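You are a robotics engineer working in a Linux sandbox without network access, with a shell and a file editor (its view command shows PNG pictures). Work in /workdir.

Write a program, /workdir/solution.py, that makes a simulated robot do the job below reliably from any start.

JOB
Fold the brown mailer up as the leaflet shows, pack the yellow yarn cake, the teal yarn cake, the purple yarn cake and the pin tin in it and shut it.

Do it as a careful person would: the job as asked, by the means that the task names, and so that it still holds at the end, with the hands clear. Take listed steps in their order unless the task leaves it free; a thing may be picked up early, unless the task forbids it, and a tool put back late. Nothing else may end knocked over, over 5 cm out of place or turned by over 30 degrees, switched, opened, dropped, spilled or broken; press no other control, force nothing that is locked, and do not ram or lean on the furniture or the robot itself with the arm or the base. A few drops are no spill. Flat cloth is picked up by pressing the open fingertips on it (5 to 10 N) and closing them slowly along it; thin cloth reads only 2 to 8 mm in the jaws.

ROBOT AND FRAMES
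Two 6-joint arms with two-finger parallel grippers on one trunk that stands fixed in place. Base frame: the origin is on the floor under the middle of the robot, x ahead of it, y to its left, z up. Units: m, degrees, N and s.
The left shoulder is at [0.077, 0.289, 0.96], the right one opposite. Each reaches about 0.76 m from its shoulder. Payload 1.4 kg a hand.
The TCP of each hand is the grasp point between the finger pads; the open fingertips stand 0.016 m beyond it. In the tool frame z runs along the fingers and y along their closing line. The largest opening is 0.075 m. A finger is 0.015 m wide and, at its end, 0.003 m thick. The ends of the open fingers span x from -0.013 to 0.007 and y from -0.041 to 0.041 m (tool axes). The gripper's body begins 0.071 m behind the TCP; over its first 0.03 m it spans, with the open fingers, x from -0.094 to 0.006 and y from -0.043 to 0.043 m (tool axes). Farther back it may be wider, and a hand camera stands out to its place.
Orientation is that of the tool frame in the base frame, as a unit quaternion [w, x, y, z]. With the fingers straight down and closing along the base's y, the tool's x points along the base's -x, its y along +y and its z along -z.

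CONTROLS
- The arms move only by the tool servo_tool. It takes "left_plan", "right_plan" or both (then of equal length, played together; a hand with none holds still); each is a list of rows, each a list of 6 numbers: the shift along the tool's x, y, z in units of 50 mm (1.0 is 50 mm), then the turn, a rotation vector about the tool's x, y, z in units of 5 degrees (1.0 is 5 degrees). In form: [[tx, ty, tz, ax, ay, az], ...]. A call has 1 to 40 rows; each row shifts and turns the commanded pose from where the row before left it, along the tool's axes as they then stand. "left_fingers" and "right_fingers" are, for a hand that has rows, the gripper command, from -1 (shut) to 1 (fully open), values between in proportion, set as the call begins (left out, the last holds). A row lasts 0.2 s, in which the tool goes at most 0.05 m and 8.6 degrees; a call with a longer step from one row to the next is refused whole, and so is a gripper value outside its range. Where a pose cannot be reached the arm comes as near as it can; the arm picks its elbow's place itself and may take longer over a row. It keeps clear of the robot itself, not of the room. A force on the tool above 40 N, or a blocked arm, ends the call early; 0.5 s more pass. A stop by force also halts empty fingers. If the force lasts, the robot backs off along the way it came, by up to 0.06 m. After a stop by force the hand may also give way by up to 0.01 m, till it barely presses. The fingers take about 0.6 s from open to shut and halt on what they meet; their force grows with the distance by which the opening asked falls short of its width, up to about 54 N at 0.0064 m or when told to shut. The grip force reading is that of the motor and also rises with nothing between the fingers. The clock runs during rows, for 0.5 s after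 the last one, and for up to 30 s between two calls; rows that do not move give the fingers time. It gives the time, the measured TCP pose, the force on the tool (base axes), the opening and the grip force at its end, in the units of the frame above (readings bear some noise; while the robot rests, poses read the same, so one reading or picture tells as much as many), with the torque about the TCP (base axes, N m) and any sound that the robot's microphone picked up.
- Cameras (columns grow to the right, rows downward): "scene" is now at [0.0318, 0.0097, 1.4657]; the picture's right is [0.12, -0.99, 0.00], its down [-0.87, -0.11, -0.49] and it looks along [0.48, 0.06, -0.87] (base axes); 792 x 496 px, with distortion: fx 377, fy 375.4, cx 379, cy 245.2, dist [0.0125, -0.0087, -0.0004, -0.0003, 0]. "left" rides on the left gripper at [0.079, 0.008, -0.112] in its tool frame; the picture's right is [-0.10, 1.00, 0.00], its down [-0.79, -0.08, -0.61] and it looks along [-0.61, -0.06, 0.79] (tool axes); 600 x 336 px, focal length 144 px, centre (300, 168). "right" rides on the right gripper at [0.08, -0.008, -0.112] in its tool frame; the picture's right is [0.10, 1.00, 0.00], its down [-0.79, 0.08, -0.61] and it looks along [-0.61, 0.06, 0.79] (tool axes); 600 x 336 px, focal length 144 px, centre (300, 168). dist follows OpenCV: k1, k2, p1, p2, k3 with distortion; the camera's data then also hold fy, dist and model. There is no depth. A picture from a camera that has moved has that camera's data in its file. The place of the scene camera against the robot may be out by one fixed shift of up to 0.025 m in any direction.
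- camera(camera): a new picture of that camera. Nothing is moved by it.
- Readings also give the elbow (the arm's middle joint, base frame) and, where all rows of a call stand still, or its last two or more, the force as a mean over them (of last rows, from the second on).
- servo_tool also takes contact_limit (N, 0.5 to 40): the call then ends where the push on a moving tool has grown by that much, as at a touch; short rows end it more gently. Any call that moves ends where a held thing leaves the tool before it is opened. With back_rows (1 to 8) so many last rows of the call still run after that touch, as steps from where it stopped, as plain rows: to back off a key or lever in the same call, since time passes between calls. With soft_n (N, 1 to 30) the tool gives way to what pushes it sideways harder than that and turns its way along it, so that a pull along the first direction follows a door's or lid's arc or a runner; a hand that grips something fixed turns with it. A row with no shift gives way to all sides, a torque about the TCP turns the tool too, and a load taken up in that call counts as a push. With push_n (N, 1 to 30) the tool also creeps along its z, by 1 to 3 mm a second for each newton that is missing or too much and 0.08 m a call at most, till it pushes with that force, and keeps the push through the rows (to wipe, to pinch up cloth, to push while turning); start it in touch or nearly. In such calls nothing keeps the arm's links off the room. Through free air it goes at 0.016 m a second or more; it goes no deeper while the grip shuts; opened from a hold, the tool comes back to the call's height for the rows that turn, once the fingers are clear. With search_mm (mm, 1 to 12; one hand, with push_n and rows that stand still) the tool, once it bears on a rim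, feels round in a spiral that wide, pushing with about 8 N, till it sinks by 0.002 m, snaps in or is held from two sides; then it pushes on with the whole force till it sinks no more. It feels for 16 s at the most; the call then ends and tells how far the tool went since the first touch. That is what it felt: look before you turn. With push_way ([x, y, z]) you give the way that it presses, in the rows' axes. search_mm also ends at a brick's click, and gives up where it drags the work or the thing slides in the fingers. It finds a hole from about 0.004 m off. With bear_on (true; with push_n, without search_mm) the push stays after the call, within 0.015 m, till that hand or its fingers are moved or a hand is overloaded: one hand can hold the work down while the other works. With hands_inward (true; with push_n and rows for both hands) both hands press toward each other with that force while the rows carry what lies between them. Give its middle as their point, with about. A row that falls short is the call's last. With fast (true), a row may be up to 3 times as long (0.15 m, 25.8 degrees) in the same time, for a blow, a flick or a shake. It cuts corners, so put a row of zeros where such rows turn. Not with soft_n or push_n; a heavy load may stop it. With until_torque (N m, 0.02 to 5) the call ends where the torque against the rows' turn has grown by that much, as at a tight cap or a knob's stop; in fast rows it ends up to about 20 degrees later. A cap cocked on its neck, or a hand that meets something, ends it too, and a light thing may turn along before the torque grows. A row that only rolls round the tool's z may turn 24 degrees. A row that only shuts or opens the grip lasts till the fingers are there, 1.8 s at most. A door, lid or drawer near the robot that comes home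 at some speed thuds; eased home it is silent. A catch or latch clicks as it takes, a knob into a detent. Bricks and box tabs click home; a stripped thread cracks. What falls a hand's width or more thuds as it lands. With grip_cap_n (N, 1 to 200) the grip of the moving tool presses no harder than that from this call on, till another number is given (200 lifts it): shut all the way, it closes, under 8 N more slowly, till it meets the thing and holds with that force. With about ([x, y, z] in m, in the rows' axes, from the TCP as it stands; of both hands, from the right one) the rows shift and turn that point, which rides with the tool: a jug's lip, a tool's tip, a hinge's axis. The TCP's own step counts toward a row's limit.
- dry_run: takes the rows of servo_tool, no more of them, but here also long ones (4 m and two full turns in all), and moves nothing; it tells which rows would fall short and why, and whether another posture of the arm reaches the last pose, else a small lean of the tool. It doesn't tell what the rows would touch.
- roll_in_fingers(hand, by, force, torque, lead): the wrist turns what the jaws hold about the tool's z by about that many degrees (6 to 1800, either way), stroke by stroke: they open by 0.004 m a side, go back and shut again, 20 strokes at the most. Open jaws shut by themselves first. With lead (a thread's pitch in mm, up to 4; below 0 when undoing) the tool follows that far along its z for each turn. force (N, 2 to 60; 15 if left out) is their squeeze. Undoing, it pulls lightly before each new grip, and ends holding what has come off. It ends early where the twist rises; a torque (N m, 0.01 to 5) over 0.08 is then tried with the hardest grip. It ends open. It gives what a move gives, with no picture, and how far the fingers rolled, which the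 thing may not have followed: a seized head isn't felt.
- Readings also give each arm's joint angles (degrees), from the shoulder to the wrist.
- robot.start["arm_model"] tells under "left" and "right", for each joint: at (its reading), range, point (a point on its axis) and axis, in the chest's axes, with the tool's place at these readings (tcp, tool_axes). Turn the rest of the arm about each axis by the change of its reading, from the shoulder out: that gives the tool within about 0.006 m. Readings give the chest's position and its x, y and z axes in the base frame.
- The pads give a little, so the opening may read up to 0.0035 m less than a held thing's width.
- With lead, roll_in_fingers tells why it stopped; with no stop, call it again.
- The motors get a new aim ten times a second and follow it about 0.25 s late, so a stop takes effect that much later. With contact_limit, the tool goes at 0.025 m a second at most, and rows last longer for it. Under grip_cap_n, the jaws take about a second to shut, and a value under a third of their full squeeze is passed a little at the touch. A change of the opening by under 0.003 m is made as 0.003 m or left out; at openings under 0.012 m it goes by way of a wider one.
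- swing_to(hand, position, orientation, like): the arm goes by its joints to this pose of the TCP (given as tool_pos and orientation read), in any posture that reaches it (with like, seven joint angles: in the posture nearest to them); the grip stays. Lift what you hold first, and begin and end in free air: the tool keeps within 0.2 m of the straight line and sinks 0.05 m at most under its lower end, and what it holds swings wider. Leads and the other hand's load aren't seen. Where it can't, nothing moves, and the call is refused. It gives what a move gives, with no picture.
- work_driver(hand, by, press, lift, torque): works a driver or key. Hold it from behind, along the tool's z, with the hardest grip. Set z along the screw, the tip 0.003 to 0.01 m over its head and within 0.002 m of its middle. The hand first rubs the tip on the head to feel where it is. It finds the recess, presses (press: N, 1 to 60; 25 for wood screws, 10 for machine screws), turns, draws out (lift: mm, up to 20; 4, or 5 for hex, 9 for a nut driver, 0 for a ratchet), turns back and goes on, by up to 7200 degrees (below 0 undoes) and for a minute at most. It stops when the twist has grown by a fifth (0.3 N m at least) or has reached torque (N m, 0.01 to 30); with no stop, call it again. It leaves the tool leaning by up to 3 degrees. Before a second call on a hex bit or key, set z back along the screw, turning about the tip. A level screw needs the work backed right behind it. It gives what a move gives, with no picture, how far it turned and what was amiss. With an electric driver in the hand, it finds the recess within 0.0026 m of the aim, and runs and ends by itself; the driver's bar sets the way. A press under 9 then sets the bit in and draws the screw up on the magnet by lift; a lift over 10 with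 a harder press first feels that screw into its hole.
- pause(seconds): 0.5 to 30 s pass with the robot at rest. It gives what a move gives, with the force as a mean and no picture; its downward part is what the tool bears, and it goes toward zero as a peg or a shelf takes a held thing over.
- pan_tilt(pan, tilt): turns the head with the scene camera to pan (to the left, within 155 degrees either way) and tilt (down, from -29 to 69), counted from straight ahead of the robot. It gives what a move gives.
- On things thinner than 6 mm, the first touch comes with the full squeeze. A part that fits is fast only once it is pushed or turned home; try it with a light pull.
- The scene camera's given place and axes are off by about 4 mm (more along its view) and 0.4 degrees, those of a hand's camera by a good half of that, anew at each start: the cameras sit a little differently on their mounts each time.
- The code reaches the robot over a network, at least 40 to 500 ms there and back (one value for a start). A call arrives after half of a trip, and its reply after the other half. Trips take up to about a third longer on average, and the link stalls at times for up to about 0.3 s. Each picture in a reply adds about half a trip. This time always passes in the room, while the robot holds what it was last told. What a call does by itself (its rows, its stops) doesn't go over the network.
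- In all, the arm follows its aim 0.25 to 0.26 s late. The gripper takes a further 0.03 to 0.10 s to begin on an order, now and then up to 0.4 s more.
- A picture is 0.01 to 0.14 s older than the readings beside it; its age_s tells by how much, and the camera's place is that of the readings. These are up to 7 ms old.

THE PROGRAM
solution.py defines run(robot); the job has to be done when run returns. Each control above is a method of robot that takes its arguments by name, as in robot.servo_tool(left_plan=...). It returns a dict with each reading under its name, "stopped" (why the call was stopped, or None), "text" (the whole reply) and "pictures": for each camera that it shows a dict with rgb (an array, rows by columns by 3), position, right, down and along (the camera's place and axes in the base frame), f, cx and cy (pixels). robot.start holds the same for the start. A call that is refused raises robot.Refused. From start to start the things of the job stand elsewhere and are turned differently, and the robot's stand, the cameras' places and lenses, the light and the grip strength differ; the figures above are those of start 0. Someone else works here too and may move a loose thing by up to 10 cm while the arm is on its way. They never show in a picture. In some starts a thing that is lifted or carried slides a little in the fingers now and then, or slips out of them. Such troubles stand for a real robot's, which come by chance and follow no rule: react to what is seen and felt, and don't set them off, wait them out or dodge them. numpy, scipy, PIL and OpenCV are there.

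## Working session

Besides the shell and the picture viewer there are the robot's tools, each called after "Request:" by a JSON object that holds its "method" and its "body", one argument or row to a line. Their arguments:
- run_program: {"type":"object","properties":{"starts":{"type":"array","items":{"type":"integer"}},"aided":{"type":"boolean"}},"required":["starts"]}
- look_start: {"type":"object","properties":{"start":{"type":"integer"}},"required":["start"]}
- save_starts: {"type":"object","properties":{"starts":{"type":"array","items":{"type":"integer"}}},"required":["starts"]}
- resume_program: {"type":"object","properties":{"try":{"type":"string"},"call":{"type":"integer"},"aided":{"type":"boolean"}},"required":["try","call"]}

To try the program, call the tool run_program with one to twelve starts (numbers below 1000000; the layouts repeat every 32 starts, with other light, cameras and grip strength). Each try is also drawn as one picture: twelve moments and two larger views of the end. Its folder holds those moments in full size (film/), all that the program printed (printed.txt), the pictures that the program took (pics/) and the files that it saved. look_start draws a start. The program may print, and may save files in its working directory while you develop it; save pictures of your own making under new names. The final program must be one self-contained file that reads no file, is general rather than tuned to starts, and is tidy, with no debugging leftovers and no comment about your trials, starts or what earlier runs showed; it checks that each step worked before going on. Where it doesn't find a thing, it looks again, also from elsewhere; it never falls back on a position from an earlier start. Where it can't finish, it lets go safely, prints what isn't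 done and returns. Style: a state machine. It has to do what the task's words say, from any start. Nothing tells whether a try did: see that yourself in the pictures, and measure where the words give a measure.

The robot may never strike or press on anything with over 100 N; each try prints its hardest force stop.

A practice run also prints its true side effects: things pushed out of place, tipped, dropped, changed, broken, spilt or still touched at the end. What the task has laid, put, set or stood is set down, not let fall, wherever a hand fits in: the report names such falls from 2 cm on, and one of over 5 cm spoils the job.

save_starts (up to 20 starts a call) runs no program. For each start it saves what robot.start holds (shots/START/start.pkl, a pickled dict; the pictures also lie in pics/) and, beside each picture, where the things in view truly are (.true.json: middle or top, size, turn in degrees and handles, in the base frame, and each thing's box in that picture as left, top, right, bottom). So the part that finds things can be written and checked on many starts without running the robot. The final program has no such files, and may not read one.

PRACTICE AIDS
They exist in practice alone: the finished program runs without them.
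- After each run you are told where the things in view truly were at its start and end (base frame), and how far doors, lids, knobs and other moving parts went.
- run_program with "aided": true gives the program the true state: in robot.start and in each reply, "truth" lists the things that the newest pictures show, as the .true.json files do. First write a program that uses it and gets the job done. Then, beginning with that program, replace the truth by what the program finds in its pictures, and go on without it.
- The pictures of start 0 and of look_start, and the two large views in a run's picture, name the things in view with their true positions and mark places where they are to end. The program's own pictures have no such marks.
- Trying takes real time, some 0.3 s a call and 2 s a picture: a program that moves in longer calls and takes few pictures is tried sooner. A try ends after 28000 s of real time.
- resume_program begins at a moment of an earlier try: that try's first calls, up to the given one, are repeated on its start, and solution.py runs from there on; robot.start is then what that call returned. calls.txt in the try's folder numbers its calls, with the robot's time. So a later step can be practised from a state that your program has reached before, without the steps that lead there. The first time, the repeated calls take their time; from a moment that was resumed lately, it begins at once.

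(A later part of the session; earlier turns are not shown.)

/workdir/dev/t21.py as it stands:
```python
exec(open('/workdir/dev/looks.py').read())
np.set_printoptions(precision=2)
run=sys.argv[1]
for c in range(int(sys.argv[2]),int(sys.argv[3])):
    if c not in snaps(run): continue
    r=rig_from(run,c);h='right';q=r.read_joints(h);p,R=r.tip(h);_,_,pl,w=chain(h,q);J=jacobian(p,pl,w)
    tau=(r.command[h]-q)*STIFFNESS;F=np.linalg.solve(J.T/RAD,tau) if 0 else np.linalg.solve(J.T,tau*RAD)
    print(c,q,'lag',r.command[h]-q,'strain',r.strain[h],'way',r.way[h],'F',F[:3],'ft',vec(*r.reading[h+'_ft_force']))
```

Request:
{"method": "resume_program", "body": {
  "try": "134_start149",
  "call": 355,
  "aided": true
}}

```text
start 149: the program ran to its end; ended at 832 s after 64 calls; force stops 0; side effects: yarn box is still touched; yarn box right side is still touched; yarn box right inner is still touched; picture: runs/136_start149/film.png
truly, at the start (base frame, m): brown mailer middle [0.438, -0.264, 0.721], turned -15.0 degrees; yellow yarn cake middle [0.37, -0.434, 0.734], turned 167.0 degrees; brown mailer inside top [0.439, -0.26, 0.723], turned -15.0 degrees; teal yarn cake middle [0.576, -0.459, 0.734], turned 64.0 degrees; purple yarn cake middle [0.356, 0.023, 0.734], turned -97.0 degrees; pin tin middle [0.33, 0.092, 0.73], turned -118.0 degrees; brown mailer left front ear middle [0.303, -0.309, 0.721], turned to -0.0 degrees (shut 90.0, open 0.0); brown mailer front wall middle [0.417, -0.342, 0.721], turned to 0.0 degrees (shut 90.0, open 0.0); brown mailer left lid wing middle [0.378, -0.081, 0.721], turned to 0.0 degrees (shut 90.0, open 0.0); brown mailer left outer wall middle [0.318, -0.231, 0.721], turned to -0.0 degrees (shut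 90.0, open 0.0); brown mailer left wall top middle [0.289, -0.224, 0.721], turned to -0.0 degrees (shut 90.0, open 0.0); brown mailer left back ear middle [0.345, -0.157, 0.721], turned to 0.0 degrees (shut 90.0, open 0.0); brown mailer left inner wall middle [0.261, -0.216, 0.721], turned to -0.0 degrees (shut 90.0, open 0.0); brown mailer lid middle [0.48, -0.11, 0.721], turned to -0.0 degrees (shut 90.0, open 0.0); brown mailer tuck flap middle [0.5, -0.038, 0.721], turned to -0.0 degrees (shut 90.0, open 0.0); brown mailer right front ear middle [0.532, -0.372, 0.721], turned to -0.0 degrees (shut 90.0, open 0.0)
truly, at the end (base frame, m): brown mailer middle [0.354, -0.043, 0.723], turned -85.0 degrees; yellow yarn cake middle [0.37, -0.434, 0.734], turned 167.0 degrees; brown mailer inside top [0.358, -0.043, 0.724], turned -85.0 degrees; teal yarn cake middle [0.576, -0.459, 0.734], turned 64.0 degrees; purple yarn cake middle [0.398, 0.351, 0.734], turned -97.0 degrees; pin tin middle [0.323, 0.349, 0.73], turned -118.0 degrees; brown mailer right outer wall middle [0.363, -0.141, 0.75], turned to 90.5 degrees (shut 90.0, open 0.0); brown mailer right inner wall middle [0.362, -0.135, 0.754], turned to 120.3 degrees (shut 90.0, open 0.0); brown mailer right front ear middle [0.328, -0.141, 0.752], turned to 90.0 degrees (shut 90.0, open 0.0); brown mailer right wall top middle [0.362, -0.137, 0.778], turned to 59.1 degrees (shut 90.0, open 0.0); brown mailer right back ear middle [0.397, -0.135, 0.752], turned to 89.9 degrees (shut 90.0, open 0.0); brown mailer front wall middle [0.296, -0.048, 0.748], turned to 81.1 degrees (shut 90.0, open 0.0); brown mailer right lid wing middle [0.432, -0.142, 0.829], turned to 6.9 degrees (shut 90.0, open 0.0); brown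 mailer back wall middle [0.412, -0.038, 0.749], turned to 81.1 degrees (shut 90.0, open 0.0); brown mailer lid middle [0.424, -0.036, 0.827], turned to -0.5 degrees (shut 90.0, open 0.0); brown mailer left front ear middle [0.311, 0.048, 0.75], turned to 91.3 degrees (shut 90.0, open 0.0)
truly, parts that move: brown mailer left front ear turns from 90 (shut) to 0 (open) degrees: -0 at the start, -0 to 91.5 on the way, 91.3 at the end; brown mailer front wall turns from 90 (shut) to 0 (open) degrees: 0 at the start, 0 to 81.1 on the way, 81.1 at the end; brown mailer left lid wing turns from 90 (shut) to 0 (open) degrees: 0 at the start, 0 to 0 on the way, 0 at the end; brown mailer left outer wall turns from 90 (shut) to 0 (open) degrees: -0 at the start, -0 to 44.5 on the way, 44.4 at the end; brown mailer left wall top turns from 90 (shut) to 0 (open) degrees: -0 at the start, -0 to 1.3 on the way, 1.3 at the end; brown mailer left back ear turns from 90 (shut) to 0 (open) degrees: 0 at the start, 0 to 89.9 on the way, 87.1 at the end; brown mailer left inner wall turns from 90 (shut) to 0 (open) degrees: -0 at the start, -0 to 21.6 on the way, 21.6 at the end; brown mailer lid turns from 90 (shut) to 0 (open) degrees: -0 at the start, -0.8 to -0 on the way, -0.5 at the end
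open z38.8 tw2 w22.0 f5 Fz2 Ro:90.5 Rr:48.5 Ri:100.0 c 0
pinch z37.1 tw4 w9.8 f50 Fz3 Ro:90.6 Rr:51.6 Ri:124.4 c 0
press z33.7 tw4 w8.8 f45 Fz14 Ro:90.6 Rr:57.0 Ri:122.3 front:80.4 c 0
10 z33.4 tw4 w8.8 f46 Fz14 Ro:90.6 Rr:57.1 Ri:122.2 front:80.5 c 0
17 z33.3 tw4 w8.8 f46 Fz14 Ro:90.6 Rr:57.1 Ri:122.2 front:80.6 c 0
24 z33.3 tw4 w8.8 f45 Fz14 Ro:90.6 Rr:57.2 Ri:122.1 front:80.6 c 0
32 z33.4 tw4 w8.8 f45 Fz14 Ro:90.6 Rr:57.2 Ri:122.1 front:80.7 c 0
open z4.6 tw9 w22.4 f1 Fz7 Ro:90.3 Rr:52.1 Ri:119.4 front:80.9 c 0
pinch z12.2 tw7 w9.5 f55 Fz6 Ro:90.5 Rr:57.5 Ri:121.9 front:81.0 c 0
press z9.2 tw6 w9.1 f54 Fz7 Ro:90.5 Rr:57.6 Ri:121.8 front:81.0 c 0
10 z8.9 tw5 w9.1 f54 Fz7 Ro:90.5 Rr:57.7 Ri:121.7 front:81.0 c 0
17 z8.9 tw5 w9.1 f54 Fz6 Ro:90.5 Rr:57.8 Ri:121.6 front:81.0 c 0
24 z8.8 tw5 w9.1 f54 Fz7 Ro:90.5 Rr:57.9 Ri:121.6 front:81.1 c 0
32 z8.8 tw5 w9.1 f54 Fz6 Ro:90.5 Rr:57.9 Ri:121.5 front:81.1 c 0
END call 419
```

```bash
cd /workdir; cut -c1-330 runs/136*/log.txt | head -20; python3 dev/t21.py 136_start149 378 400
```

```text
  [363] box[392. -20.   2.] e[-3.  -2.3 -0.1] front:76/76 back:80/78 lid:-0/3 tuck:0/-3 Lo:44/47 Li:22/19 Lfe:92/90 Lbe:87/90 Ro:?/52 Ri:?/18 Rfe:?/90 Rbe:?/84 Rw:?/15
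   ![380] None ["right hand out of reach, approached as far as the arm can: row 2 (row 2: the arm would meet the robot's body; short by 0.007 m and 1.0 degrees)"]
   ![383] None ["right hand out of reach, approached as far as the arm can: row 1 (row 1: the arm would meet the robot's body; short by 0.034 m and 7.0 degrees)"]
   ![386] None ["right hand out of reach, approached as far as the arm can: row 1 (row 1: the arm would meet the robot's body; short by 0.025 m and 7.0 degrees)"]
   ![389] None ["right hand out of reach, approached as far as the arm can: row 1 (row 1: the arm would meet the robot's body; short by 0.022 m and 7.0 degrees)"]
   ![392] None ["right hand out of reach, approached as far as the arm can: row 1 (row 1: the arm would meet the robot's body; short by 0.02 m and 6.0 degrees)"]
   ![395] None ["right hand out of reach, approached as far as the arm can: row 1 (row 1: the arm would meet the robot's body; short by 0.019 m and 7.0 degrees)"]
   ![396] None ["right hand out of reach, approached as far as the arm can: row 1 (row 1: the arm would meet the robot's body; short by 0.012 m and 7.0 degrees)"]
   ![397] None ["right hand out of reach, approached as far as the arm can: row 1 (row 1: the arm would meet the robot's body; short by 0.01 m and 7.0 degrees)"]
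   ![403] None ["right hand out of reach, approached as far as the arm can: row 3 (row 3: the arm would meet the robot's body; short by 0.022 m and 5.0 degrees)"]
   ![406] None ["right hand out of reach, approached as far as the arm can: row 1 (row 1: the arm would meet the robot's body; short by 0.014 m and 4.0 degrees)"]
   ![409] None ["right hand out of reach, approached as far as the arm can: row 1 (row 1: the arm would meet the robot's body; short by 0.017 m and 7.0 degrees)"]
   ![412] None ["right hand out of reach, approached as far as the arm can: row 1 (row 1: the arm would meet the robot's body; short by 0.015 m and 7.0 degrees)"]
   ![415] None ["right hand out of reach, approached as far as the arm can: row 1 (row 1: the arm would meet the robot's body; short by 0.014 m and 7.0 degrees)"]
   ![418] None ["right hand out of reach, approached as far as the arm can: row 1 (row 1: the arm would meet the robot's body; short by 0.014 m and 7.0 degrees)"]
END call 419
378 [ 39.79  24.67 133.25 -11.52 114.7   24.8 ] lag [ 0.32  2.55  2.26  5.87  0.42 -2.34] strain [ 0.    1.69  1.22  4.7  -0.52 -1.08] way [ 1.  1.  1.  1.  1. -1.] F [ -2.9   -1.29 -10.23] ft [3.  0.2 5.9]
379 [ 39.81  24.67 133.32 -11.59 114.7   24.8 ] lag [ 0.31  2.55  2.2   5.93  0.42 -2.33] strain [ 0.    1.69  1.22  4.7  -0.52 -1.08] way [ 1.  1.  1.  1.  1. -1.] F [ -2.58  -1.04 -10.14] ft [1.9 0.8 6.1]
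380 [ 39.6   24.9  133.61 -11.69 113.8   25.  ] lag [0. 0. 0. 0. 0. 0.] strain [ 0.    4.31  3.01 10.13 -4.6   0.11] way [ 0.44  1.    1.    0.32 -1.    1.  ] F [-0.  0. -0.] ft [ 0.8  0.  14.4]
381 [ 39.6   24.9  133.61 -11.69 113.8   25.  ] lag [0. 0. 0. 0. 0. 0.] strain [ 0.    4.31  3.01 10.13 -4.6   0.11] way [ 0.44  1.    1.    0.32 -1.    1.  ] F [-0.  0. -0.] ft [ 0.8  0.  14.4]
382 [ 39.6   24.9  133.61 -11.69 113.8   25.  ] lag [0. 0. 0. 0. 0. 0.] strain [ 0.    4.31  3.01 10.13 -4.6   0.11] way [ 0.44  1.    1.    0.32 -1.    1.  ] F [-0.  0. -0.] ft [ 0.8  0.  14.4]
383 [ 39.6   24.91 133.57 -11.62 113.8   25.1 ] lag [0. 0. 0. 0. 0. 0.] strain [ 0.    4.47  3.07 10.23 -4.3  -1.07] way [ 1.  1. -1.  1.  1. -1.] F [-0.  0. -0.] ft [ 1.6  0.2 14.4]
384 [ 39.6   24.91 133.57 -11.62 113.8   25.1 ] lag [0. 0. 0. 0. 0. 0.] strain [ 0.    4.47  3.07 10.23 -4.3  -1.07] way [ 1.  1. -1.  1.  1. -1.] F [-0.  0. -0.] ft [ 1.6  0.2 14.4]
385 [ 39.6   24.91 133.57 -11.62 113.8   25.1 ] lag [0. 0. 0. 0. 0. 0.] strain [ 0.    4.47  3.07 10.23 -4.3  -1.07] way [ 1.  1. -1.  1.  1. -1.] F [-0.  0. -0.] ft [ 1.6  0.2 14.4]
386 [ 39.56  24.9  133.58 -11.61 113.72  25.2 ] lag [0. 0. 0. 0. 0. 0.] strain [ 0.    4.83  3.21 10.01 -4.99 -1.96] way [ 1.  1. -1.  1.  1. -1.] F [-0.  0. -0.] ft [ 2.2  0.3 13.7]
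387 [ 39.56  24.9  133.58 -11.61 113.72  25.2 ] lag [0. 0. 0. 0. 0. 0.] strain [ 0.    4.83  3.21 10.01 -4.99 -1.96] way [ 1.  1. -1.  1.  1. -1.] F [-0.  0. -0.] ft [ 2.2  0.3 13.7]
388 [ 39.56  24.9  133.58 -11.61 113.72  25.2 ] lag [0. 0. 0. 0. 0. 0.] strain [ 0.    4.83  3.21 10.01 -4.99 -1.96] way [ 1.  1. -1.  1.  1. -1.] F [-0.  0. -0.] ft [ 2.2  0.3 13.7]
389 [ 39.56  24.9  133.58 -11.61 113.72  25.2 ] lag [0. 0. 0. 0. 0. 0.] strain [ 0.    5.32  3.35  9.41 -6.44 -2.48] way [ 1.    1.   -1.    1.    1.   -0.74] F [-0.  0. -0.] ft [ 0.8  1.4 13.9]
390 [ 39.56  24.9  133.58 -11.61 113.72  25.2 ] lag [0. 0. 0. 0. 0. 0.] strain [ 0.    5.32  3.35  9.41 -6.44 -2.48] way [ 1.    1.   -1.    1.    1.   -0.74] F [-0.  0. -0.] ft [ 0.8  1.4 13.9]
391 [ 39.56  24.9  133.58 -11.61 113.72  25.2 ] lag [0. 0. 0. 0. 0. 0.] strain [ 0.    5.32  3.35  9.41 -6.44 -2.48] way [ 1.    1.   -1.    1.    1.   -0.74] F [-0.  0. -0.] ft [ 0.8  1.4 13.9]
392 [ 39.56  24.89 133.58 -11.61 113.72  25.2 ] lag [0. 0. 0. 0. 0. 0.] strain [ 0.    5.93  3.48  8.04 -8.74 -2.81] way [ 1.  1. -1.  1.  1.  1.] F [-0.  0. -0.] ft [ 2.5 -0.5 13.6]
393 [ 39.56  24.89 133.58 -11.61 113.72  25.2 ] lag [0. 0. 0. 0. 0. 0.] strain [ 0.    5.93  3.48  8.04 -8.74 -2.81] way [ 1.  1. -1.  1.  1.  1.] F [-0.  0. -0.] ft [ 2.5 -0.5 13.6]
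394 [ 39.56  24.89 133.58 -11.61 113.72  25.2 ] lag [0. 0. 0. 0. 0. 0.] strain [ 0.    5.93  3.48  8.04 -8.74 -2.81] way [ 1.  1. -1.  1.  1.  1.] F [-0.  0. -0.] ft [ 2.5 -0.5 13.6]
395 [ 39.53  24.88 133.64 -11.63 113.69  25.21] lag [0. 0. 0. 0. 0. 0.] strain [ 0.    1.75  1.11  3.36 -1.63 -1.29] way [-1. -1.  1. -1.  1.  1.] F [-0.  0. -0.] ft [ 3.6  1.3 10.1]
396 [ 39.5   24.87 133.64 -11.63 113.6   25.2 ] lag [0. 0. 0. 0. 0. 0.] strain [ 0.    0.5   0.33  0.93 -0.84  0.18] way [-1. -1.  1. -1. -1.  1.] F [-0.  0. -0.] ft [ 3.6  1.4 10.5]
397 [ 39.52  26.89 135.88  -4.91 111.79  25.  ] lag [0. 0. 0. 0. 0. 0.] strain [ 0.    0.5   0.35  1.1  -0.68  0.14] way [-1.   -1.    1.   -1.   -1.   -0.59] F [-0.  0. -0.] ft [1.  0.2 6.8]
398 [ 39.52  26.89 135.88  -4.91 111.79  25.  ] lag [0. 0. 0. 0. 0. 0.] strain [ 0.    0.5   0.35  1.1  -0.68  0.14] way [-1.   -1.    1.   -1.   -1.   -0.59] F [-0.  0. -0.] ft [1.  0.2 6.8]
399 [ 39.52  26.89 135.88  -4.91 111.79  25.  ] lag [0. 0. 0. 0. 0. 0.] strain [ 0.    0.5   0.35  1.1  -0.68  0.14] way [-1.   -1.    1.   -1.   -1.   -0.59] F [-0.  0. -0.] ft [1.  0.2 6.8]
```

```bash
cd /workdir; ls; wc -l src/*.py; cat src/f_fold.py
```

```text
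__pycache__
dev
old
pics
runs
shots
solution.py
src
start0
  177 src/a_base.py
  261 src/b_vision.py
  139 src/b_worlds.py
  200 src/c_motion.py
  103 src/d_hands.py
  140 src/d_looks.py
  369 src/e_table.py
  321 src/f_fold.py
   32 src/g_pack.py
  142 src/h_lid.py
   71 src/i_run.py
 1955 total


# ---------------------------------------------------------------- folding the tray

STOP = 140  # a crease that is held here for some seconds springs back to about square
STIFF = {"front": 3.1, "back": 3.1, "lid": 2.8, "tuck": 2.6, "ear": 0.8, "wing": 1.1}  # N mm for a degree


def spring(stiffness, angle, rest=0):
    """The torque (N mm) with which a crease resists at this angle: it yields beyond some ten degrees."""
    return stiffness * max(0, min(angle - rest, 0.42 * angle + 6))


def bend(angles, name, angle, x, y, axes, rest=0, extra=0, opening=0, finger=None):
    """The aim at which a fingertip, on the outside of a panel at (x, y), holds its crease at this angle."""
    frame, shift = panel_frames({**angles, name: angle})[name]
    _, point, axis, _ = PANELS[name]
    radius = np.linalg.norm(np.cross(vec(x, y, CARD / 2) - point, axis))
    force = spring(STIFF[name.split()[-1]], angle, rest) / radius + extra
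    return *touching(frame @ vec(x, y, 0) + shift, -frame[:, 2], axes, opening, finger), force * frame[:, 2]


def check_crease(rig, name, least, *guesses):
    """Look how far a crease stays folded; it has to be at least so far."""
    angle = look(rig, *({name: guess} for guess in guesses))[name]
    if angle < least:
        raise Failure(f"the {name} stands at {angle:.0f} degrees only")


def look_held(rig, held):
    """Find the mailer while a hand holds these creases at these angles; they spring back afterwards."""
    shape = dict(rig.shape)
    look(rig, held, spread=2)
    rig.shape = shape


def pry(rig, hand, crease, length, axes, tilt):
    """Raise a flap a little: one finger pins the card just behind its crease, the other levers its edge up."""
    outward, wide, press = sided(hand, 0, 1, 0), length + 10, 18
    level, corner = -132 / length, UP * (CARD / 2 + 6.5 * abs(axes[2, 0]))
    closing = axes[:, 1] * np.sign(axes[:, 1] @ outward)

    def aim(height, angle, down=0, share=0):
        lever = rx(SIDE[hand] * angle)
        arm = lever @ (corner - 1.2 * outward + closing * length / 2)
        force = -down * (UP + outward * bool(share) * np.interp(angle, (0, 30), (0.15, 0)))
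        return crease + UP * (CARD / 2 + height) + arm, lever @ axes, np.r_[force, np.cross(arm, down * UP) * share]

    work(rig, hand, aim(35, level), wide, step=30, grip_cap_n=200)
    work(rig, hand, aim(6, level), step=8)
    rig.settle([hand], 1, 3)
    work(rig, hand, aim(0, level), step=3, hold=1)
    work(rig, hand, [aim(0, level, 7), aim(0, level, press, 0.4)], least=2)
    work(rig, hand, aim(0, level, press, 0.4), length - 2.2, hold=3, steady=True)
    work(rig, hand, aim(0, level + 2, press, 1), least=3, hold=0, steady=True)
    work(rig, hand, [aim(0, 12, press, 1), aim(0, tilt, press, 1)], step=8, hold=12, steady=True)
    work(rig, hand, aim(3, tilt), wide, least=4)
    lift_off(rig, hand)


def pry_flap(rig, hand, flap):
    """Lift a flap's edge off the table, so that a finger gets under it later."""
    name, lean = f"{hand} {flap}", np.interp(SIDE[hand] * rig.belief["box"][1], (-100, -30), (20, 0))
    crease, length, lean, tilt = {"wing": ((179, 87.2), 43.8, 38, 32), "inner": ((0, 158.1), 50.4, lean, 42)}[flap]
    pry(rig, hand, sided(hand, *crease, 0), length, stance(hand, lean), tilt)
    rig.move({hand: rig.goal[hand]})
    view = rig.view(hand)
    park(rig, hand)
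    guesses = [{name: angle} for angle in (tilt / 2.2, 0, 50)]
    look(rig, *guesses)
    look_closely(rig, view, *guesses)
    if rig.shape[name] < tilt / 4:
        raise Failure(f"the {name} stands at {rig.shape[name]:.0f} degrees only")


SCOOP = stance("right", 62, 75, -15)


def scoop_lid(rig):
    """Run the right hand's lower finger along the table, under the lifted wing and on under the lid."""
    def under(x, y, z):
        return touching(vec(x, y, z), UP, SCOOP, 72, -UP)

    work(rig, "right", under(150, -165, 40), 72, step=30)
    work(rig, "right", under(150, -143, 0.5), step=10)
    work(rig, "right", [under(150, -110, 0.5), (*under(148, -64, 4), vec(0, 1.5, 0))], step=6)


def lift_front(rig):
    """Pin the front wall flat and tilt all the rest of the blank up by its lid, which bends the crease between them."""
    def tilted(angle, y=-64):
        hinge = PANELS["front"][1]
        point = hinge + ry(-angle) @ (on_panel({"back": angle / 3, "lid": angle / 10}, "lid", 146, y, 0) - hinge)
        normal = ry(-1.43 * angle) @ UP
        return *touching(point, -normal, ry(-min(0.7 * angle, 40)) @ SCOOP, 72, -UP), 0.6 * normal

    hold_down(rig, "left", -78, 40, stance("left", 25, 75, 90))
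    scoop_lid(rig)
    work(rig, "right", [tilted(angle) for angle in (10, 25, 40, 55)], step=10, hold=15)
    work(rig, "right", [tilted(angle)[:2] for angle in (40, 25, 8)] + [tilted(4, -165)[:2]], step=12)
    lift_off(rig, "right")
    lift_off(rig, "left")
    park(rig, *HANDS)
    check_crease(rig, "front", 15, 25, 0)


def raise_back(rig):
    """Scoop the lid up by its wing, which raises the back wall, and then crease that wall from behind."""
    hand = "right"

    def lifted(angle, radius, y=64):
        return bend({}, "back", angle, 54 + radius, -y, ry(-min(0.5 * angle, 40)) @ SCOOP, opening=72, finger=-UP)

    def pushed(angle, radius=46, y=68, toward=90, extra=0):
        return bend({}, "back", angle, 54 + radius, -y, stance(hand, 52, toward, toward - 90), 50, extra)

    rest = rig.belief.angles()["back"]
    hold_down(rig, "left", -25, 30, stance("left", 42, 0, 90))
    if rest < 30:
        scoop_lid(rig)
        rising = (10, 92), (25, 85), (40, 78), (57, 70), (75, 65), (90, 62), (105, 62)
        follow(rig, hand, [lifted(*stage) for stage in rising])
        rig.reading = rig.robot.pause(seconds=1.5)
        work(rig, hand, [lifted(75, 65), lifted(50, 70)[:2], lifted(35, 80)[:2], lifted(35, 80, 150)[:2]], step=12)
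    else:
        work(rig, hand, above(pushed(6, 95, 190, 80), 50), 0, step=30)
    work(rig, hand, pushed(6, 95, 160, 80), 0, step=12)
    work(rig, hand, [pushed(6, 95, toward=80), pushed(30, 65), pushed(55, 52)] +
         [pushed(angle) for angle in (75, 90, 105, 120, STOP)], step=10)
    work(rig, hand, pushed(STOP, extra=3), least=3, hold=30)
    work(rig, hand, [pushed(120), pushed(100)[:2], pushed(65)[:2], pushed(55, 60, 170)[:2]], step=12)
    lift_off(rig, hand)
    lift_off(rig, "left")
    park(rig, *HANDS)
    check_crease(rig, "back", 62, 75, 50, 25, 0)


def raise_front(rig):
    """Get one of the open fingers behind the front wall's lifted edge and press the wall over to its stop."""
    hand, opening, slant, rest = "right", 50, 14, rig.belief.angles()["front"]

    def pushed(angle, extra=0):
        axes = ry(-slant) @ stance(hand, 45, 90, 90)
        corner = on_panel({"front": angle}, "front", -106.5, -38, 0) - ry(max(angle - 90, -slant)) @ UP * 11
        force = (spring(STIFF["front"], angle, rest) / 45 + extra) * ry(angle) @ UP
        return corner - 6.5 * axes[:, 0] + ry(-slant)[:, 0] * opening / 2, axes, force

    place, axes, _ = pushed(max(rest - 8, 15))
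    outside = place - vec(12, 0, 0), axes
    work(rig, hand, above(outside, 50), opening, step=30)
    hold_down(rig, "left", 10, 25, stance("left", 45, 90, 90))
    work(rig, hand, outside, step=10)
    follow(rig, hand, [pushed(angle) for angle in np.linspace(max(rest - 8, 15), STOP, 10)])
    work(rig, hand, pushed(STOP, extra=8.5), least=3, hold=50)
    work(rig, hand, [pushed(120), pushed(100)[:2], pushed(66)[:2]], step=12)
    lift_off(rig, hand)
    lift_off(rig, "left")
    park(rig, *HANDS)
    check_crease(rig, "front", 62, 80, 50, 25)
    rig.shape["front"] = 76  # seen edge-on from the head, it shows no more than that it has passed the check


def hold_front(rig, hand):
    """Pinch the front wall and press it on the table: that holds the mailer and keeps the wall upright."""
    grip = front_grip(hand, rig.belief.angles()["front"])
    pinch(rig, hand, above(grip, 55), grip, 28, 20)
    work(rig, hand, (*front_grip(hand, 87), -8 * UP), least=3)
    look_held(rig, {"front": 87})


EAR_STANCES = {"front": (vec(38, 55, 90), vec(48, 100, 90)), "back": (vec(22, 62, -83), vec(31, 60, -74))}
EAR_APPROACHES = {"front": [(-10, 36, 38)], "back": [(12, 40, 40), (12, 32, 6), (8, 8, 2)]}
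EAR_PATH = ((-26, 18), (0, 18), (30, 18), (60, 18), (90, 18), (112, 18), (STOP, 17), (115, 16), (95, 16), (62, 16))


def push_flap(rig, hand, approach, aims, seconds, closely=False):
    """Fold a small flap over with the shut fingertips and hold it there for some seconds.

    The approach counts from the first aim; the last three aims let the flap spring back.
    """
    way = [(aims[0][0] + sided(hand, *offset), aims[0][1]) for offset in approach]
    work(rig, hand, way[0], 0, step=25, hold=1)
    work(rig, hand, way[1:] + aims[:1], step=12, hold=0)
    for stretch in aims[1:-3] if closely else [aims[1:-3]]:
        work(rig, hand, stretch, step=8, hold=0)
        if closely:
            rig.settle([hand], 3, 3)
    rig.reading = rig.robot.pause(seconds=seconds)
    work(rig, hand, aims[-3:], step=8)
    lift_off(rig, hand)


def fold_ears(rig, hand):
    """Fold both ears of one side in while the other hand holds the front wall."""
    hold_front(rig, OTHER[hand])
    for wall, way in (("back", 1), ("front", -1)):
        first, last = EAR_STANCES[wall]
        aims = [bend(rig.belief.angles(), f"{hand} {wall} ear", angle, way * (54 + height),
                     SIDE[hand] * np.interp(angle, (100, STOP), (129, 133)),
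                     stance(hand, *first + (last - first) * np.clip(angle / 90, 0, 1)),
                     rest=0 if i < 7 else 80, extra=wall == "front" and angle == STOP)
                for i, (angle, height) in enumerate(EAR_PATH)]
        push_flap(rig, hand, EAR_APPROACHES[wall], aims, 5)
    park(rig, hand)
    let_go(rig, OTHER[hand])
    rig.shape.update({"back": min(rig.shape["back"], 72), hand + " front ear": 90})
    check_crease(rig, hand + " back ear", 60, 82, 40, 0)


def rolled(hand, outer, roll):
    """The creases of a side: the outer wall's, and the two at its top, which share the roll."""
    rim = np.interp(roll, (25, 90), (0, 35))
    return {hand + " outer": outer, hand + " rim": rim, hand + " inner": roll - rim}


def side_aim(hand, outer, roll, radius, tilt, lean, opening, finger, force=0.8):
    """The aim at which one fingertip holds the side so far rolled up, bearing on its inner wall."""
    frame, shift = panel_frames(rolled(hand, outer, roll))[hand + " inner"]
    axes = rx(-SIDE[hand] * tilt) @ stance(hand, lean)
    place = frame @ sided(hand, 0, 158.1 + radius, 0) + shift
    return *touching(place, -frame[:, 2], axes, opening, sided(hand, 0, finger, 0)), force * frame[:, 2]


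def raise_side(rig, hand, most):
    """Scoop a side up until its outer wall stands; it sinks back about half way."""
    def under(y, z):
        return touching(sided(hand, 0, y, z), UP, rx(-SIDE[hand] * 62) @ stance(hand, 18), 60, -UP)

    rising = (10, 22, 18), (25, 28, 18), (45, 36, 20), (68, 46, 24), (most, 56, 28)
    hold_front(rig, OTHER[hand])
    work(rig, hand, under(228, 40), 60, step=30)
    work(rig, hand, under(222, 1.5), step=10)
    work(rig, hand, under(190, 1.5), step=6)
    work(rig, hand, [side_aim(hand, outer, roll, 30, 62, lean, 60, 1) for outer, roll, lean in rising], step=8, hold=20)
    work(rig, hand, [side_aim(hand, outer, roll, 30, 62, 28, 60, 1, 0) for outer, roll in ((68, 46), (50, 38), (30, 30))],
         step=10)
    lift_off(rig, hand)
    park(rig, hand)
    let_go(rig, OTHER[hand])
    rig.shape[hand + " inner"] = 20
    check_crease(rig, hand + " outer", 32, 47, 20, 0)


def ear_grip(hand, back, ear=90):
    """The pose in which the fingers pinch a folded back ear."""
    name = hand + " back ear"
    frame, shift = panel_frames({"back": back, name: ear})[name]
    square = panel_frames({"back": 90, name: 90})[name][0]
    return frame @ sided(hand, 84, 123, CARD / 2) + shift, frame @ square.T @ stance(hand, 48)


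def hold_back_ear(rig, hand):
    """Pinch a back ear, which lets the hand hold the mailer down and draw the back wall upright."""
    angles = rig.belief.angles()
    grip = ear_grip(hand, angles["back"], angles[hand + " back ear"])
    pinch(rig, hand, above(grip, 60), grip, 30, 20)
    work(rig, hand, (*ear_grip(hand, 78), -7 * UP), least=3)
    look_held(rig, {"back": 78, hand + " back ear": 90})


def hold_side(rig, hand):
    """Pinch a finished side wall and press it on the table."""
    grip = sided(hand, -7, 94.8, 41), stance(hand, 57)
    pinch(rig, hand, (grip[0] + vec(-8, 0, 80), grip[1]), grip, 30, 15, 10)
    work(rig, hand, (*grip, -7 * UP), least=3)
    look(rig)


ROLL = [  # the outer wall's angle, the roll, the hand's tilt and lean, its opening
    [(40, 24, 50, 36, 48), (57, 24, 48, 38, 48), (75, 28, 42, 40, 48), (88, 45, 36, 42, 48), (89, 70, 30, 42, 48),
     (90, 92, 22, 42, 48), (90, 108, 15, 42, 48)],
    [(90, 130, 8, 42, 40)], [(90, 148, 3, 42, 31)]]
TWISTS = (10, 1000), (17, 1500), (24, 1800), (32, 2000)  # the pinch's turn, and its torque (N mm)


def twist_aim(hand, twist, down, torque):
    """The aim of a pinch on the doubled side wall that is turned inwards by this angle.

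    The outer pad bears on the wall's top while the inner fingertip drags the inner wall down.
    """
    sine, cosine, thick = np.sin(twist * RAD), np.cos(twist * RAD), 9.8
    axes = rx(SIDE[hand] * twist) @ stance(hand, 38)
    depth = (22 + thick * sine) / cosine
    opening = thick * cosine + depth * sine
    place = sided(hand, 0, 99.7 - thick, 57.6 - depth) + sided(hand, 0, cosine, sine) * opening / 2
    return place, axes, vec(0, 0, -down, SIDE[hand] * torque, 0, 0)


def roll_side(rig, hand, first):
    """Roll an inner wall over the ears, pinch the doubled wall and twist it till the tabs click into the floor.

    A second grip and twist then drives them all the way in.
    """
    holder, clicks = OTHER[hand], rig.clicks
    (hold_back_ear if first else hold_side)(rig, holder)
    start = side_aim(hand, 25, 24, 37, 50, 36, 48, -1)[:2]
    work(rig, hand, above(start, 60), 48, step=30)
    work(rig, hand, start, step=15)
    for stage in ROLL:
        work(rig, hand, [side_aim(hand, outer, roll, 37, tilt, lean, opening, -1, 2 if 40 < roll < 120 else 1)
                         for outer, roll, tilt, lean, opening in stage], stage[-1][4], step=8, hold=3)
        if first and stage is ROLL[0]:
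            work(rig, holder, (*ear_grip(holder, 89), -7 * UP), least=3)
    for grip in range(3):
        if grip > 1 and rig.clicks > clicks:
            break
        work(rig, hand, twist_aim(hand, 5, 2, 0), 22, least=4, hold=3, grip_cap_n=200)
        work(rig, hand, twist_aim(hand, 5, 6, 400), 0, hold=8)
        if not grip:
            let_go(rig, holder)
        work(rig, hand, [twist_aim(hand, twist, 12, torque) for twist, torque in TWISTS], least=3, hold=8 if grip else 25)
        work(rig, hand, twist_aim(hand, 26, 6, 600), 0, least=4, hold=3, grip_cap_n=15)
        work(rig, hand, twist_aim(hand, 10, 2, 0), 0, least=4, hold=1)
    work(rig, hand, twist_aim(hand, 5, 0, 0), 34, least=3, hold=1, grip_cap_n=200)
    lift_off(rig, hand)
    park(rig, hand)
    square = {"front", "back", *(f"{hand} {name}" for name in ("front ear", "back ear", "outer", "rim", "inner"))}
    angles = look(rig, dict.fromkeys(square - rig.locked, 90), rolled(hand, 60, 100), rolled(hand, 48, 24), spread=6)
    if rig.clicks == clicks or angles[hand + " outer"] < 78:
        raise Failure(f"the tabs of the {hand} wall did not click into the floor")
    rig.locked |= square
```

```bash
cd /workdir; cat src/c_motion.py src/d_hands.py
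```

```text
# ---------------------------------------------------------------- moving the arms

FRICTION = vec(0.42, 0.22, 0.3, 0.72, 0.7, 0.77)       # how far each joint rests behind its command when idle
GEAR_LOSS = 0.15                                       # and how much farther for each degree of strain
WEIGHT = vec(0, 36, 26, 4.3, 4.3, 0)                   # what each joint carries (N)
SAG = vec(0, 0.014, 0.055, 0.05, 0.14, 0)              # the share of it that the motors do not make up for
MOST_STRAIN, MOST_LAG = 15.0, 100.0                    # an arm that lags much more counts as blocked
BACKLASH = vec(0.2, 0.06, 0.02, 0.07, 0.1, 0.06)       # how far each link rests behind its motor
STIFFNESS = vec(80, 80, 80, 10, 10, 10) * 1000 * RAD   # N mm for a degree


def matrix_of(quaternion):
    return Rotation.from_quat(np.roll(quaternion, -1)).as_matrix()


def wrench(push=()):
    return np.r_[push, np.zeros(6)][:6]


def friction(hand, joints, strain):
    """For each joint, the dead band about its command and the sag under the arm's weight (degrees)."""
    _, frame, places, ways = chain(hand, joints)
    levers = jacobian(places[5] + 50 * frame[:, 2], places, ways)[2] / RAD
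    levers[1] = 0.6 * levers[1] + 0.4 * jacobian((places[2] + places[3]) / 2, places, ways)[2, 1] / RAD
    carried = WEIGHT * levers / STIFFNESS
    return FRICTION + GEAR_LOSS * np.abs(carried + strain), SAG * carried


class Rig:
    """The robot, driven in true coordinates: it makes up for the arms' errors and their joints' friction."""

    def __init__(self, robot):
        self.robot = robot
        self.belief = Belief()
        self.reading = robot.start
        self.clicks = 0
        self.site = None
        self.head = None
        self.seen = None
        self.shape = {}
        self.locked = set()
        self.carried = None
        self.command = {hand: self.read_joints(hand) for hand in HANDS}
        self.exact = dict.fromkeys(HANDS, False)
        self.way = {hand: np.zeros(6) for hand in HANDS}
        self.strain = {hand: np.zeros(6) for hand in HANDS}
        self.goal = {hand: None for hand in HANDS}
        self.push = {hand: np.zeros(6) for hand in HANDS}

    def read_tool(self, hand):
        return np.array(self.reading[hand + "_tool_pos"]) * 1000, matrix_of(self.reading[hand + "_orientation"])

    def read_joints(self, hand):
        """The joint readings, sharpened with the finer reading of the tool's place."""
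        joints = np.delete(np.array(self.reading[hand + "_joint angles"], float), 2)
        at, _, places, ways = chain(hand, joints)
        slope = jacobian(at, places, ways)[:3]
        return joints + slope.T @ np.linalg.solve(slope @ slope.T + 8 * np.eye(3), self.read_tool(hand)[0] - at)

    def joints(self, hand):
        return self.read_joints(hand) - BACKLASH * self.way[hand]

    def tip(self, hand):
        """The true pose of the point midway between the fingers' ends."""
        place, axes = chain(hand, self.joints(hand), self.belief[hand])[:2]
        return place + axes @ TIP, axes

    def width(self, hand):
        return self.reading[hand + "_width"] * 1000

    def solve(self, hand, pose, seed=None):
        return solve_arm(hand, pose, seed, self.belief[hand])

    def view(self, name):
        view = View(name, self.robot.camera(camera=name)["pictures"][name])
        if name in HANDS:
            view.read_tool, view.joints = self.read_tool(name), self.joints(name)
        return view

    def fill(self, commands):
        """The commands with further rows put in wherever a step would be too long."""
        rows = {hand: [self.command[hand]] for hand in commands}
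        for targets in zip(*commands.values()):
            steps = [(chain(hand, rows[hand][-1]), chain(hand, target)) for hand, target in zip(commands, targets)]
            parts = int(np.ceil(max(max(np.linalg.norm(b[0] - a[0]) / 42, np.linalg.norm(rotvec(a[1].T @ b[1])) / 7.6, 1)
                                    for a, b in steps)))
            for hand, target in zip(commands, targets):
                rows[hand] += list(np.linspace(rows[hand][-1], target, parts + 1)[1:])
        return rows

    def send(self, commands, openings=None, **options):
        """Play rows of commanded joint angles, as many for each hand.

        A stop sets both arms' commands back to where the arms are.  Unless a thing is being carried, the
        stop that reports a thing leaving the fingers is only card giving way, and the rows go on.
        """
        options.update({hand + "_fingers": float(np.clip(width / 37.5 - 1, -1, 1))
                        for hand, width in (openings or {}).items()})
        for _ in range(12):
            rows = self.fill(commands)
            for hand in rows:
                poses = [chain(hand, joints)[:2] for joints in rows[hand][:41]]
                options[hand + "_plan"] = [np.r_[a[1].T @ (b[0] - a[0]) / 50, rotvec(a[1].T @ b[1]) / 5].tolist()
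                                           for a, b in zip(poses, poses[1:])]
            self.reading = self.robot.servo_tool(**options)
            self.clicks += self.reading["text"].count("click")
            stop, played = self.reading["stopped"], len(poses) - 1
            holding = {hand: self.command[hand] for hand in HANDS if stop and hand not in rows and self.push[hand].any()}
            self.command.update({hand: rows[hand][played] for hand in rows})
            for hand in HANDS if stop else rows if "out of reach" in self.reading["text"] else ():
                self.command[hand], self.exact[hand] = self.read_joints(hand), False
            if stop and (self.carried or "left the tool" not in stop):
                raise Failure(stop)
            if stop:
                played = int(re.search(r"row (\d+)|$", stop)[1] or played) - 1
            commands = {hand: rows[hand][played + 1:] for hand in rows}
            count = len(next(iter(commands.values())))
            if not count:
                return
            commands.update({hand: [command] * count for hand, command in holding.items()})
        raise Failure("the arms were stopped again and again")

    def swing(self, hand, pose):
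        """Go by the joints to a pose in free air, after which the arm's command is known exactly."""
        joints = solve_arm(hand, pose)[0]
        self.reading = self.robot.swing_to(hand=hand, position=((pose[0] - pose[1] @ TIP) / 1000).tolist(),
                                           orientation=np.roll(Rotation.from_matrix(pose[1]).as_quat(), 1).tolist())
        self.command[hand], self.exact[hand] = joints, True
        self.way[hand] = np.clip((joints - self.read_joints(hand)) / FRICTION, -1, 1)
        self.goal[hand], self.push[hand], self.strain[hand] = None, np.zeros(6), np.zeros(6)

    def lead(self, hand, aims, steady):
        """Commands under which the joints, for all their friction, follow the aims and push as asked.

        To keep a hard push steady they go on from the last goal, past which that push bends the joints.
        """
        now, way, before, rows = self.joints(hand), self.way[hand], self.strain[hand], []
        if steady:
            now = self.solve(hand, self.goal[hand], now)[0]
        for *pose, push in aims:
            joints, miss = self.solve(hand, pose, now)
            if miss > 7:
                raise Failure(f"the {hand} hand cannot reach {np.round(pose[0])}")
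            _, _, places, ways = chain(hand, joints)
            slope = jacobian(pose[0], places, ways)
            strain = slope.T @ (push / vec(RAD, RAD, RAD, 1, 1, 1)) / STIFFNESS
            strain /= max(1, np.abs(strain).max() / MOST_STRAIN, np.linalg.norm(slope[:3] @ strain) / MOST_LAG)
            way = np.clip(way + (joints - now + strain - before) / 0.2, -1, 1)
            band, sag = friction(hand, joints, strain)
            rows.append(joints + (BACKLASH + band) * way + sag + strain)
            now, before = joints, strain
        self.way[hand], self.strain[hand] = way, before
        return rows

    def move(self, paths, openings=None, step=12.0, hold=2, least=1, steady=False, **options):
        """Take the fingertips through aims (as many for each hand), at most step mm to a row.

        An aim is a place, tool axes and, if the hand is to push there, a force or a wrench.
        """
        aims = {}
        for hand, path in paths.items():
            aims[hand] = [(*(self.goal[hand] or self.tip(hand)), self.push[hand])]
            aims[hand] += [(*aim[:2], wrench(*aim[2:])) for aim in (path if isinstance(path, list) else [path])]
        rows = {hand: [] for hand in aims}
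        for pairs in zip(*(zip(path, path[1:]) for path in aims.values())):
            parts = int(np.ceil(max(max(np.linalg.norm(b[0] - a[0]) / step, least,
                                        np.linalg.norm(rotvec(a[1].T @ b[1])) / min(7, step / 2.5)) for a, b in pairs)))
            for hand, (a, b) in zip(aims, pairs):
                rows[hand] += [(*blend(a, b, k), a[2] + (b[2] - a[2]) * k) for k in np.arange(1, parts + 1) / parts]
        commands = {hand: self.lead(hand, rows[hand], steady) for hand in aims}
        for hand in aims:
            commands[hand] += commands[hand][-1:] * hold
            self.goal[hand], self.push[hand] = rows[hand][-1][:2], rows[hand][-1][2]
        self.send(commands, openings, **options)

    def miss(self, hand):
        """From the fingertips to their goal."""
        return self.goal[hand][0] - self.tip(hand)[0]

    def settle(self, hands, tolerance=1.0, tries=4):
        """Nudge the joints until the fingertips are on their goals."""
        for _ in range(tries):
            commands = {}
            for hand in hands:
                place, axes = self.tip(hand)
                miss = np.r_[self.goal[hand][0] - place, rotvec(self.goal[hand][1] @ axes.T)]
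                if np.linalg.norm(miss[:3]) < tolerance:
                    continue
                slope = jacobian(place, *chain(hand, self.joints(hand))[2:]) * vec(1, 1, 1, .3, .3, .3)[:, None]
                miss[3:] *= 0.3
                step = np.linalg.solve(slope.T @ slope + 0.02 * np.eye(6), slope.T @ miss)
                way = np.clip(self.way[hand] + step / 0.1, -1, 1)
                band = friction(hand, self.joints(hand), self.strain[hand])[0]
                command = self.command[hand] + step + (band + BACKLASH) * (way - self.way[hand]) * 0.9
                commands[hand], self.way[hand] = [command] * 2, way
            if not commands:
                return
            self.send(commands)


# ---------------------------------------------------------------- ways of using the hands

def stance(hand, lean=0, toward=0, heading=0):
    """Tool axes in the box frame.

    The hand leans towards the robot (toward = 0) or its own side (90).  The fingers close from left
    to right (heading = 0) or from front to back (90, their broad side turned to the other hand).
    """
    mirror = np.diag([1.0, -SIDE[hand], 1.0])
    return mirror @ rz(toward) @ ry(-lean) @ rz(heading - toward) @ mirror @ DOWN


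def sided(hand, x, y, z):
    """A point or direction, its y counted towards the hand's own side."""
    return vec(x, SIDE[hand] * y, z)


def above(pose, height):
    return pose[0] + UP * height, pose[1]


def touching(point, normal, axes, opening=0, finger=None):
    """The pose in which a fingertip just touches a surface at this point.

    Of open fingers it is the one that lies in the direction given as finger.
    """
    x, y, _ = axes.T @ normal
    if finger is None:
        return point + normal * (6.5 * abs(x) + 3 * abs(y)), axes
    closing = axes[:, 1] * np.sign(axes[:, 1] @ finger)
    return point + normal * (6.5 * abs(x) + 1.5 * abs(y)) - closing * (opening / 2 + 1.5), axes


def placed(rig, aims):
    """Aims in the box frame, turned into the base frame."""
    origin, frame = rig.belief.box()
    return [(origin + frame @ place, frame @ axes, (wrench(*push).reshape(2, 3) @ frame.T).ravel())
            for place, axes, *push in (aims if isinstance(aims, list) else [aims])]


def work(rig, hand, aims, opening=None, **options):
    """Move one hand through aims given in the box frame."""
    rig.move({hand: placed(rig, aims)}, None if opening is None else {hand: opening}, **options)


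def follow(rig, hand, aims):
    """As work, but aim by aim, pushing the harder the farther the fingers fall behind."""
    extra = np.zeros(3)
    for place, axes, push in placed(rig, aims):
        rig.move({hand: (place, axes, push + wrench(extra))}, step=6, least=2, hold=0)
        extra = np.clip(extra + 0.1 * rig.miss(hand), -3, 3)


def reaches(rig, hand, poses):
    """Whether the hand gets to all these poses without stretching or folding its arm to the utmost."""
    return all(miss < 1 and 42 < joints[2] < 165 for joints, miss in (rig.solve(hand, pose) for pose in poses))


def parking(hand):
    return sided(hand, 270, 400, 950), DOWN


def park(rig, *hands):
    """Take the hands aside, out of the head camera's way."""
    rig.move({hand: parking(hand) for hand in hands}, step=40, hold=0)
    for hand in hands:
        if not rig.exact[hand]:
            rig.swing(hand, parking(hand))


def lift_off(rig, hand, distance=70):
    """Take the push off and draw the fingers back the way they point, unless that leads to the robot's body."""
    place, axes = rig.goal[hand]
    away = 1.2 * UP if axes[0, 2] > 0.8 else unit(UP - axes[:, 2])
    rig.move({hand: [(place, axes), (place + UP * 8, axes), (place + away * distance, axes)]}, step=15, least=2, hold=0)


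def let_go(rig, hand, opening=30):
    """Take the push off, open the fingers, draw them back and park the hand."""
    rig.move({hand: rig.tip(hand)}, least=3, hold=1)
    rig.move({hand: rig.goal[hand]}, {hand: opening}, hold=3, grip_cap_n=200)
    lift_off(rig, hand)
    park(rig, hand)


def hold_down(rig, hand, x, y, axes):
    """Pin the card to the table with the shut fingertips."""
    pose = touching(sided(hand, x, y, CARD), UP, axes)
    work(rig, hand, above(pose, 25), 0, step=30)
    work(rig, hand, above(pose, 1), step=8, hold=1)
    work(rig, hand, (*pose, -18 * UP), least=4)


def pinch(rig, hand, approach, grip, opening, force, thickness=CARD):
    """Lower the open fingers astride a wall and shut them on it."""
    work(rig, hand, approach, opening, step=30)
    work(rig, hand, grip, step=10)
    rig.settle([hand], 1.2, 3)
    work(rig, hand, grip, 0, hold=7, grip_cap_n=force)
    if not thickness / 2 < rig.width(hand) < thickness + 5:
        raise Failure(f"the {hand} hand did not get hold of the card")
```

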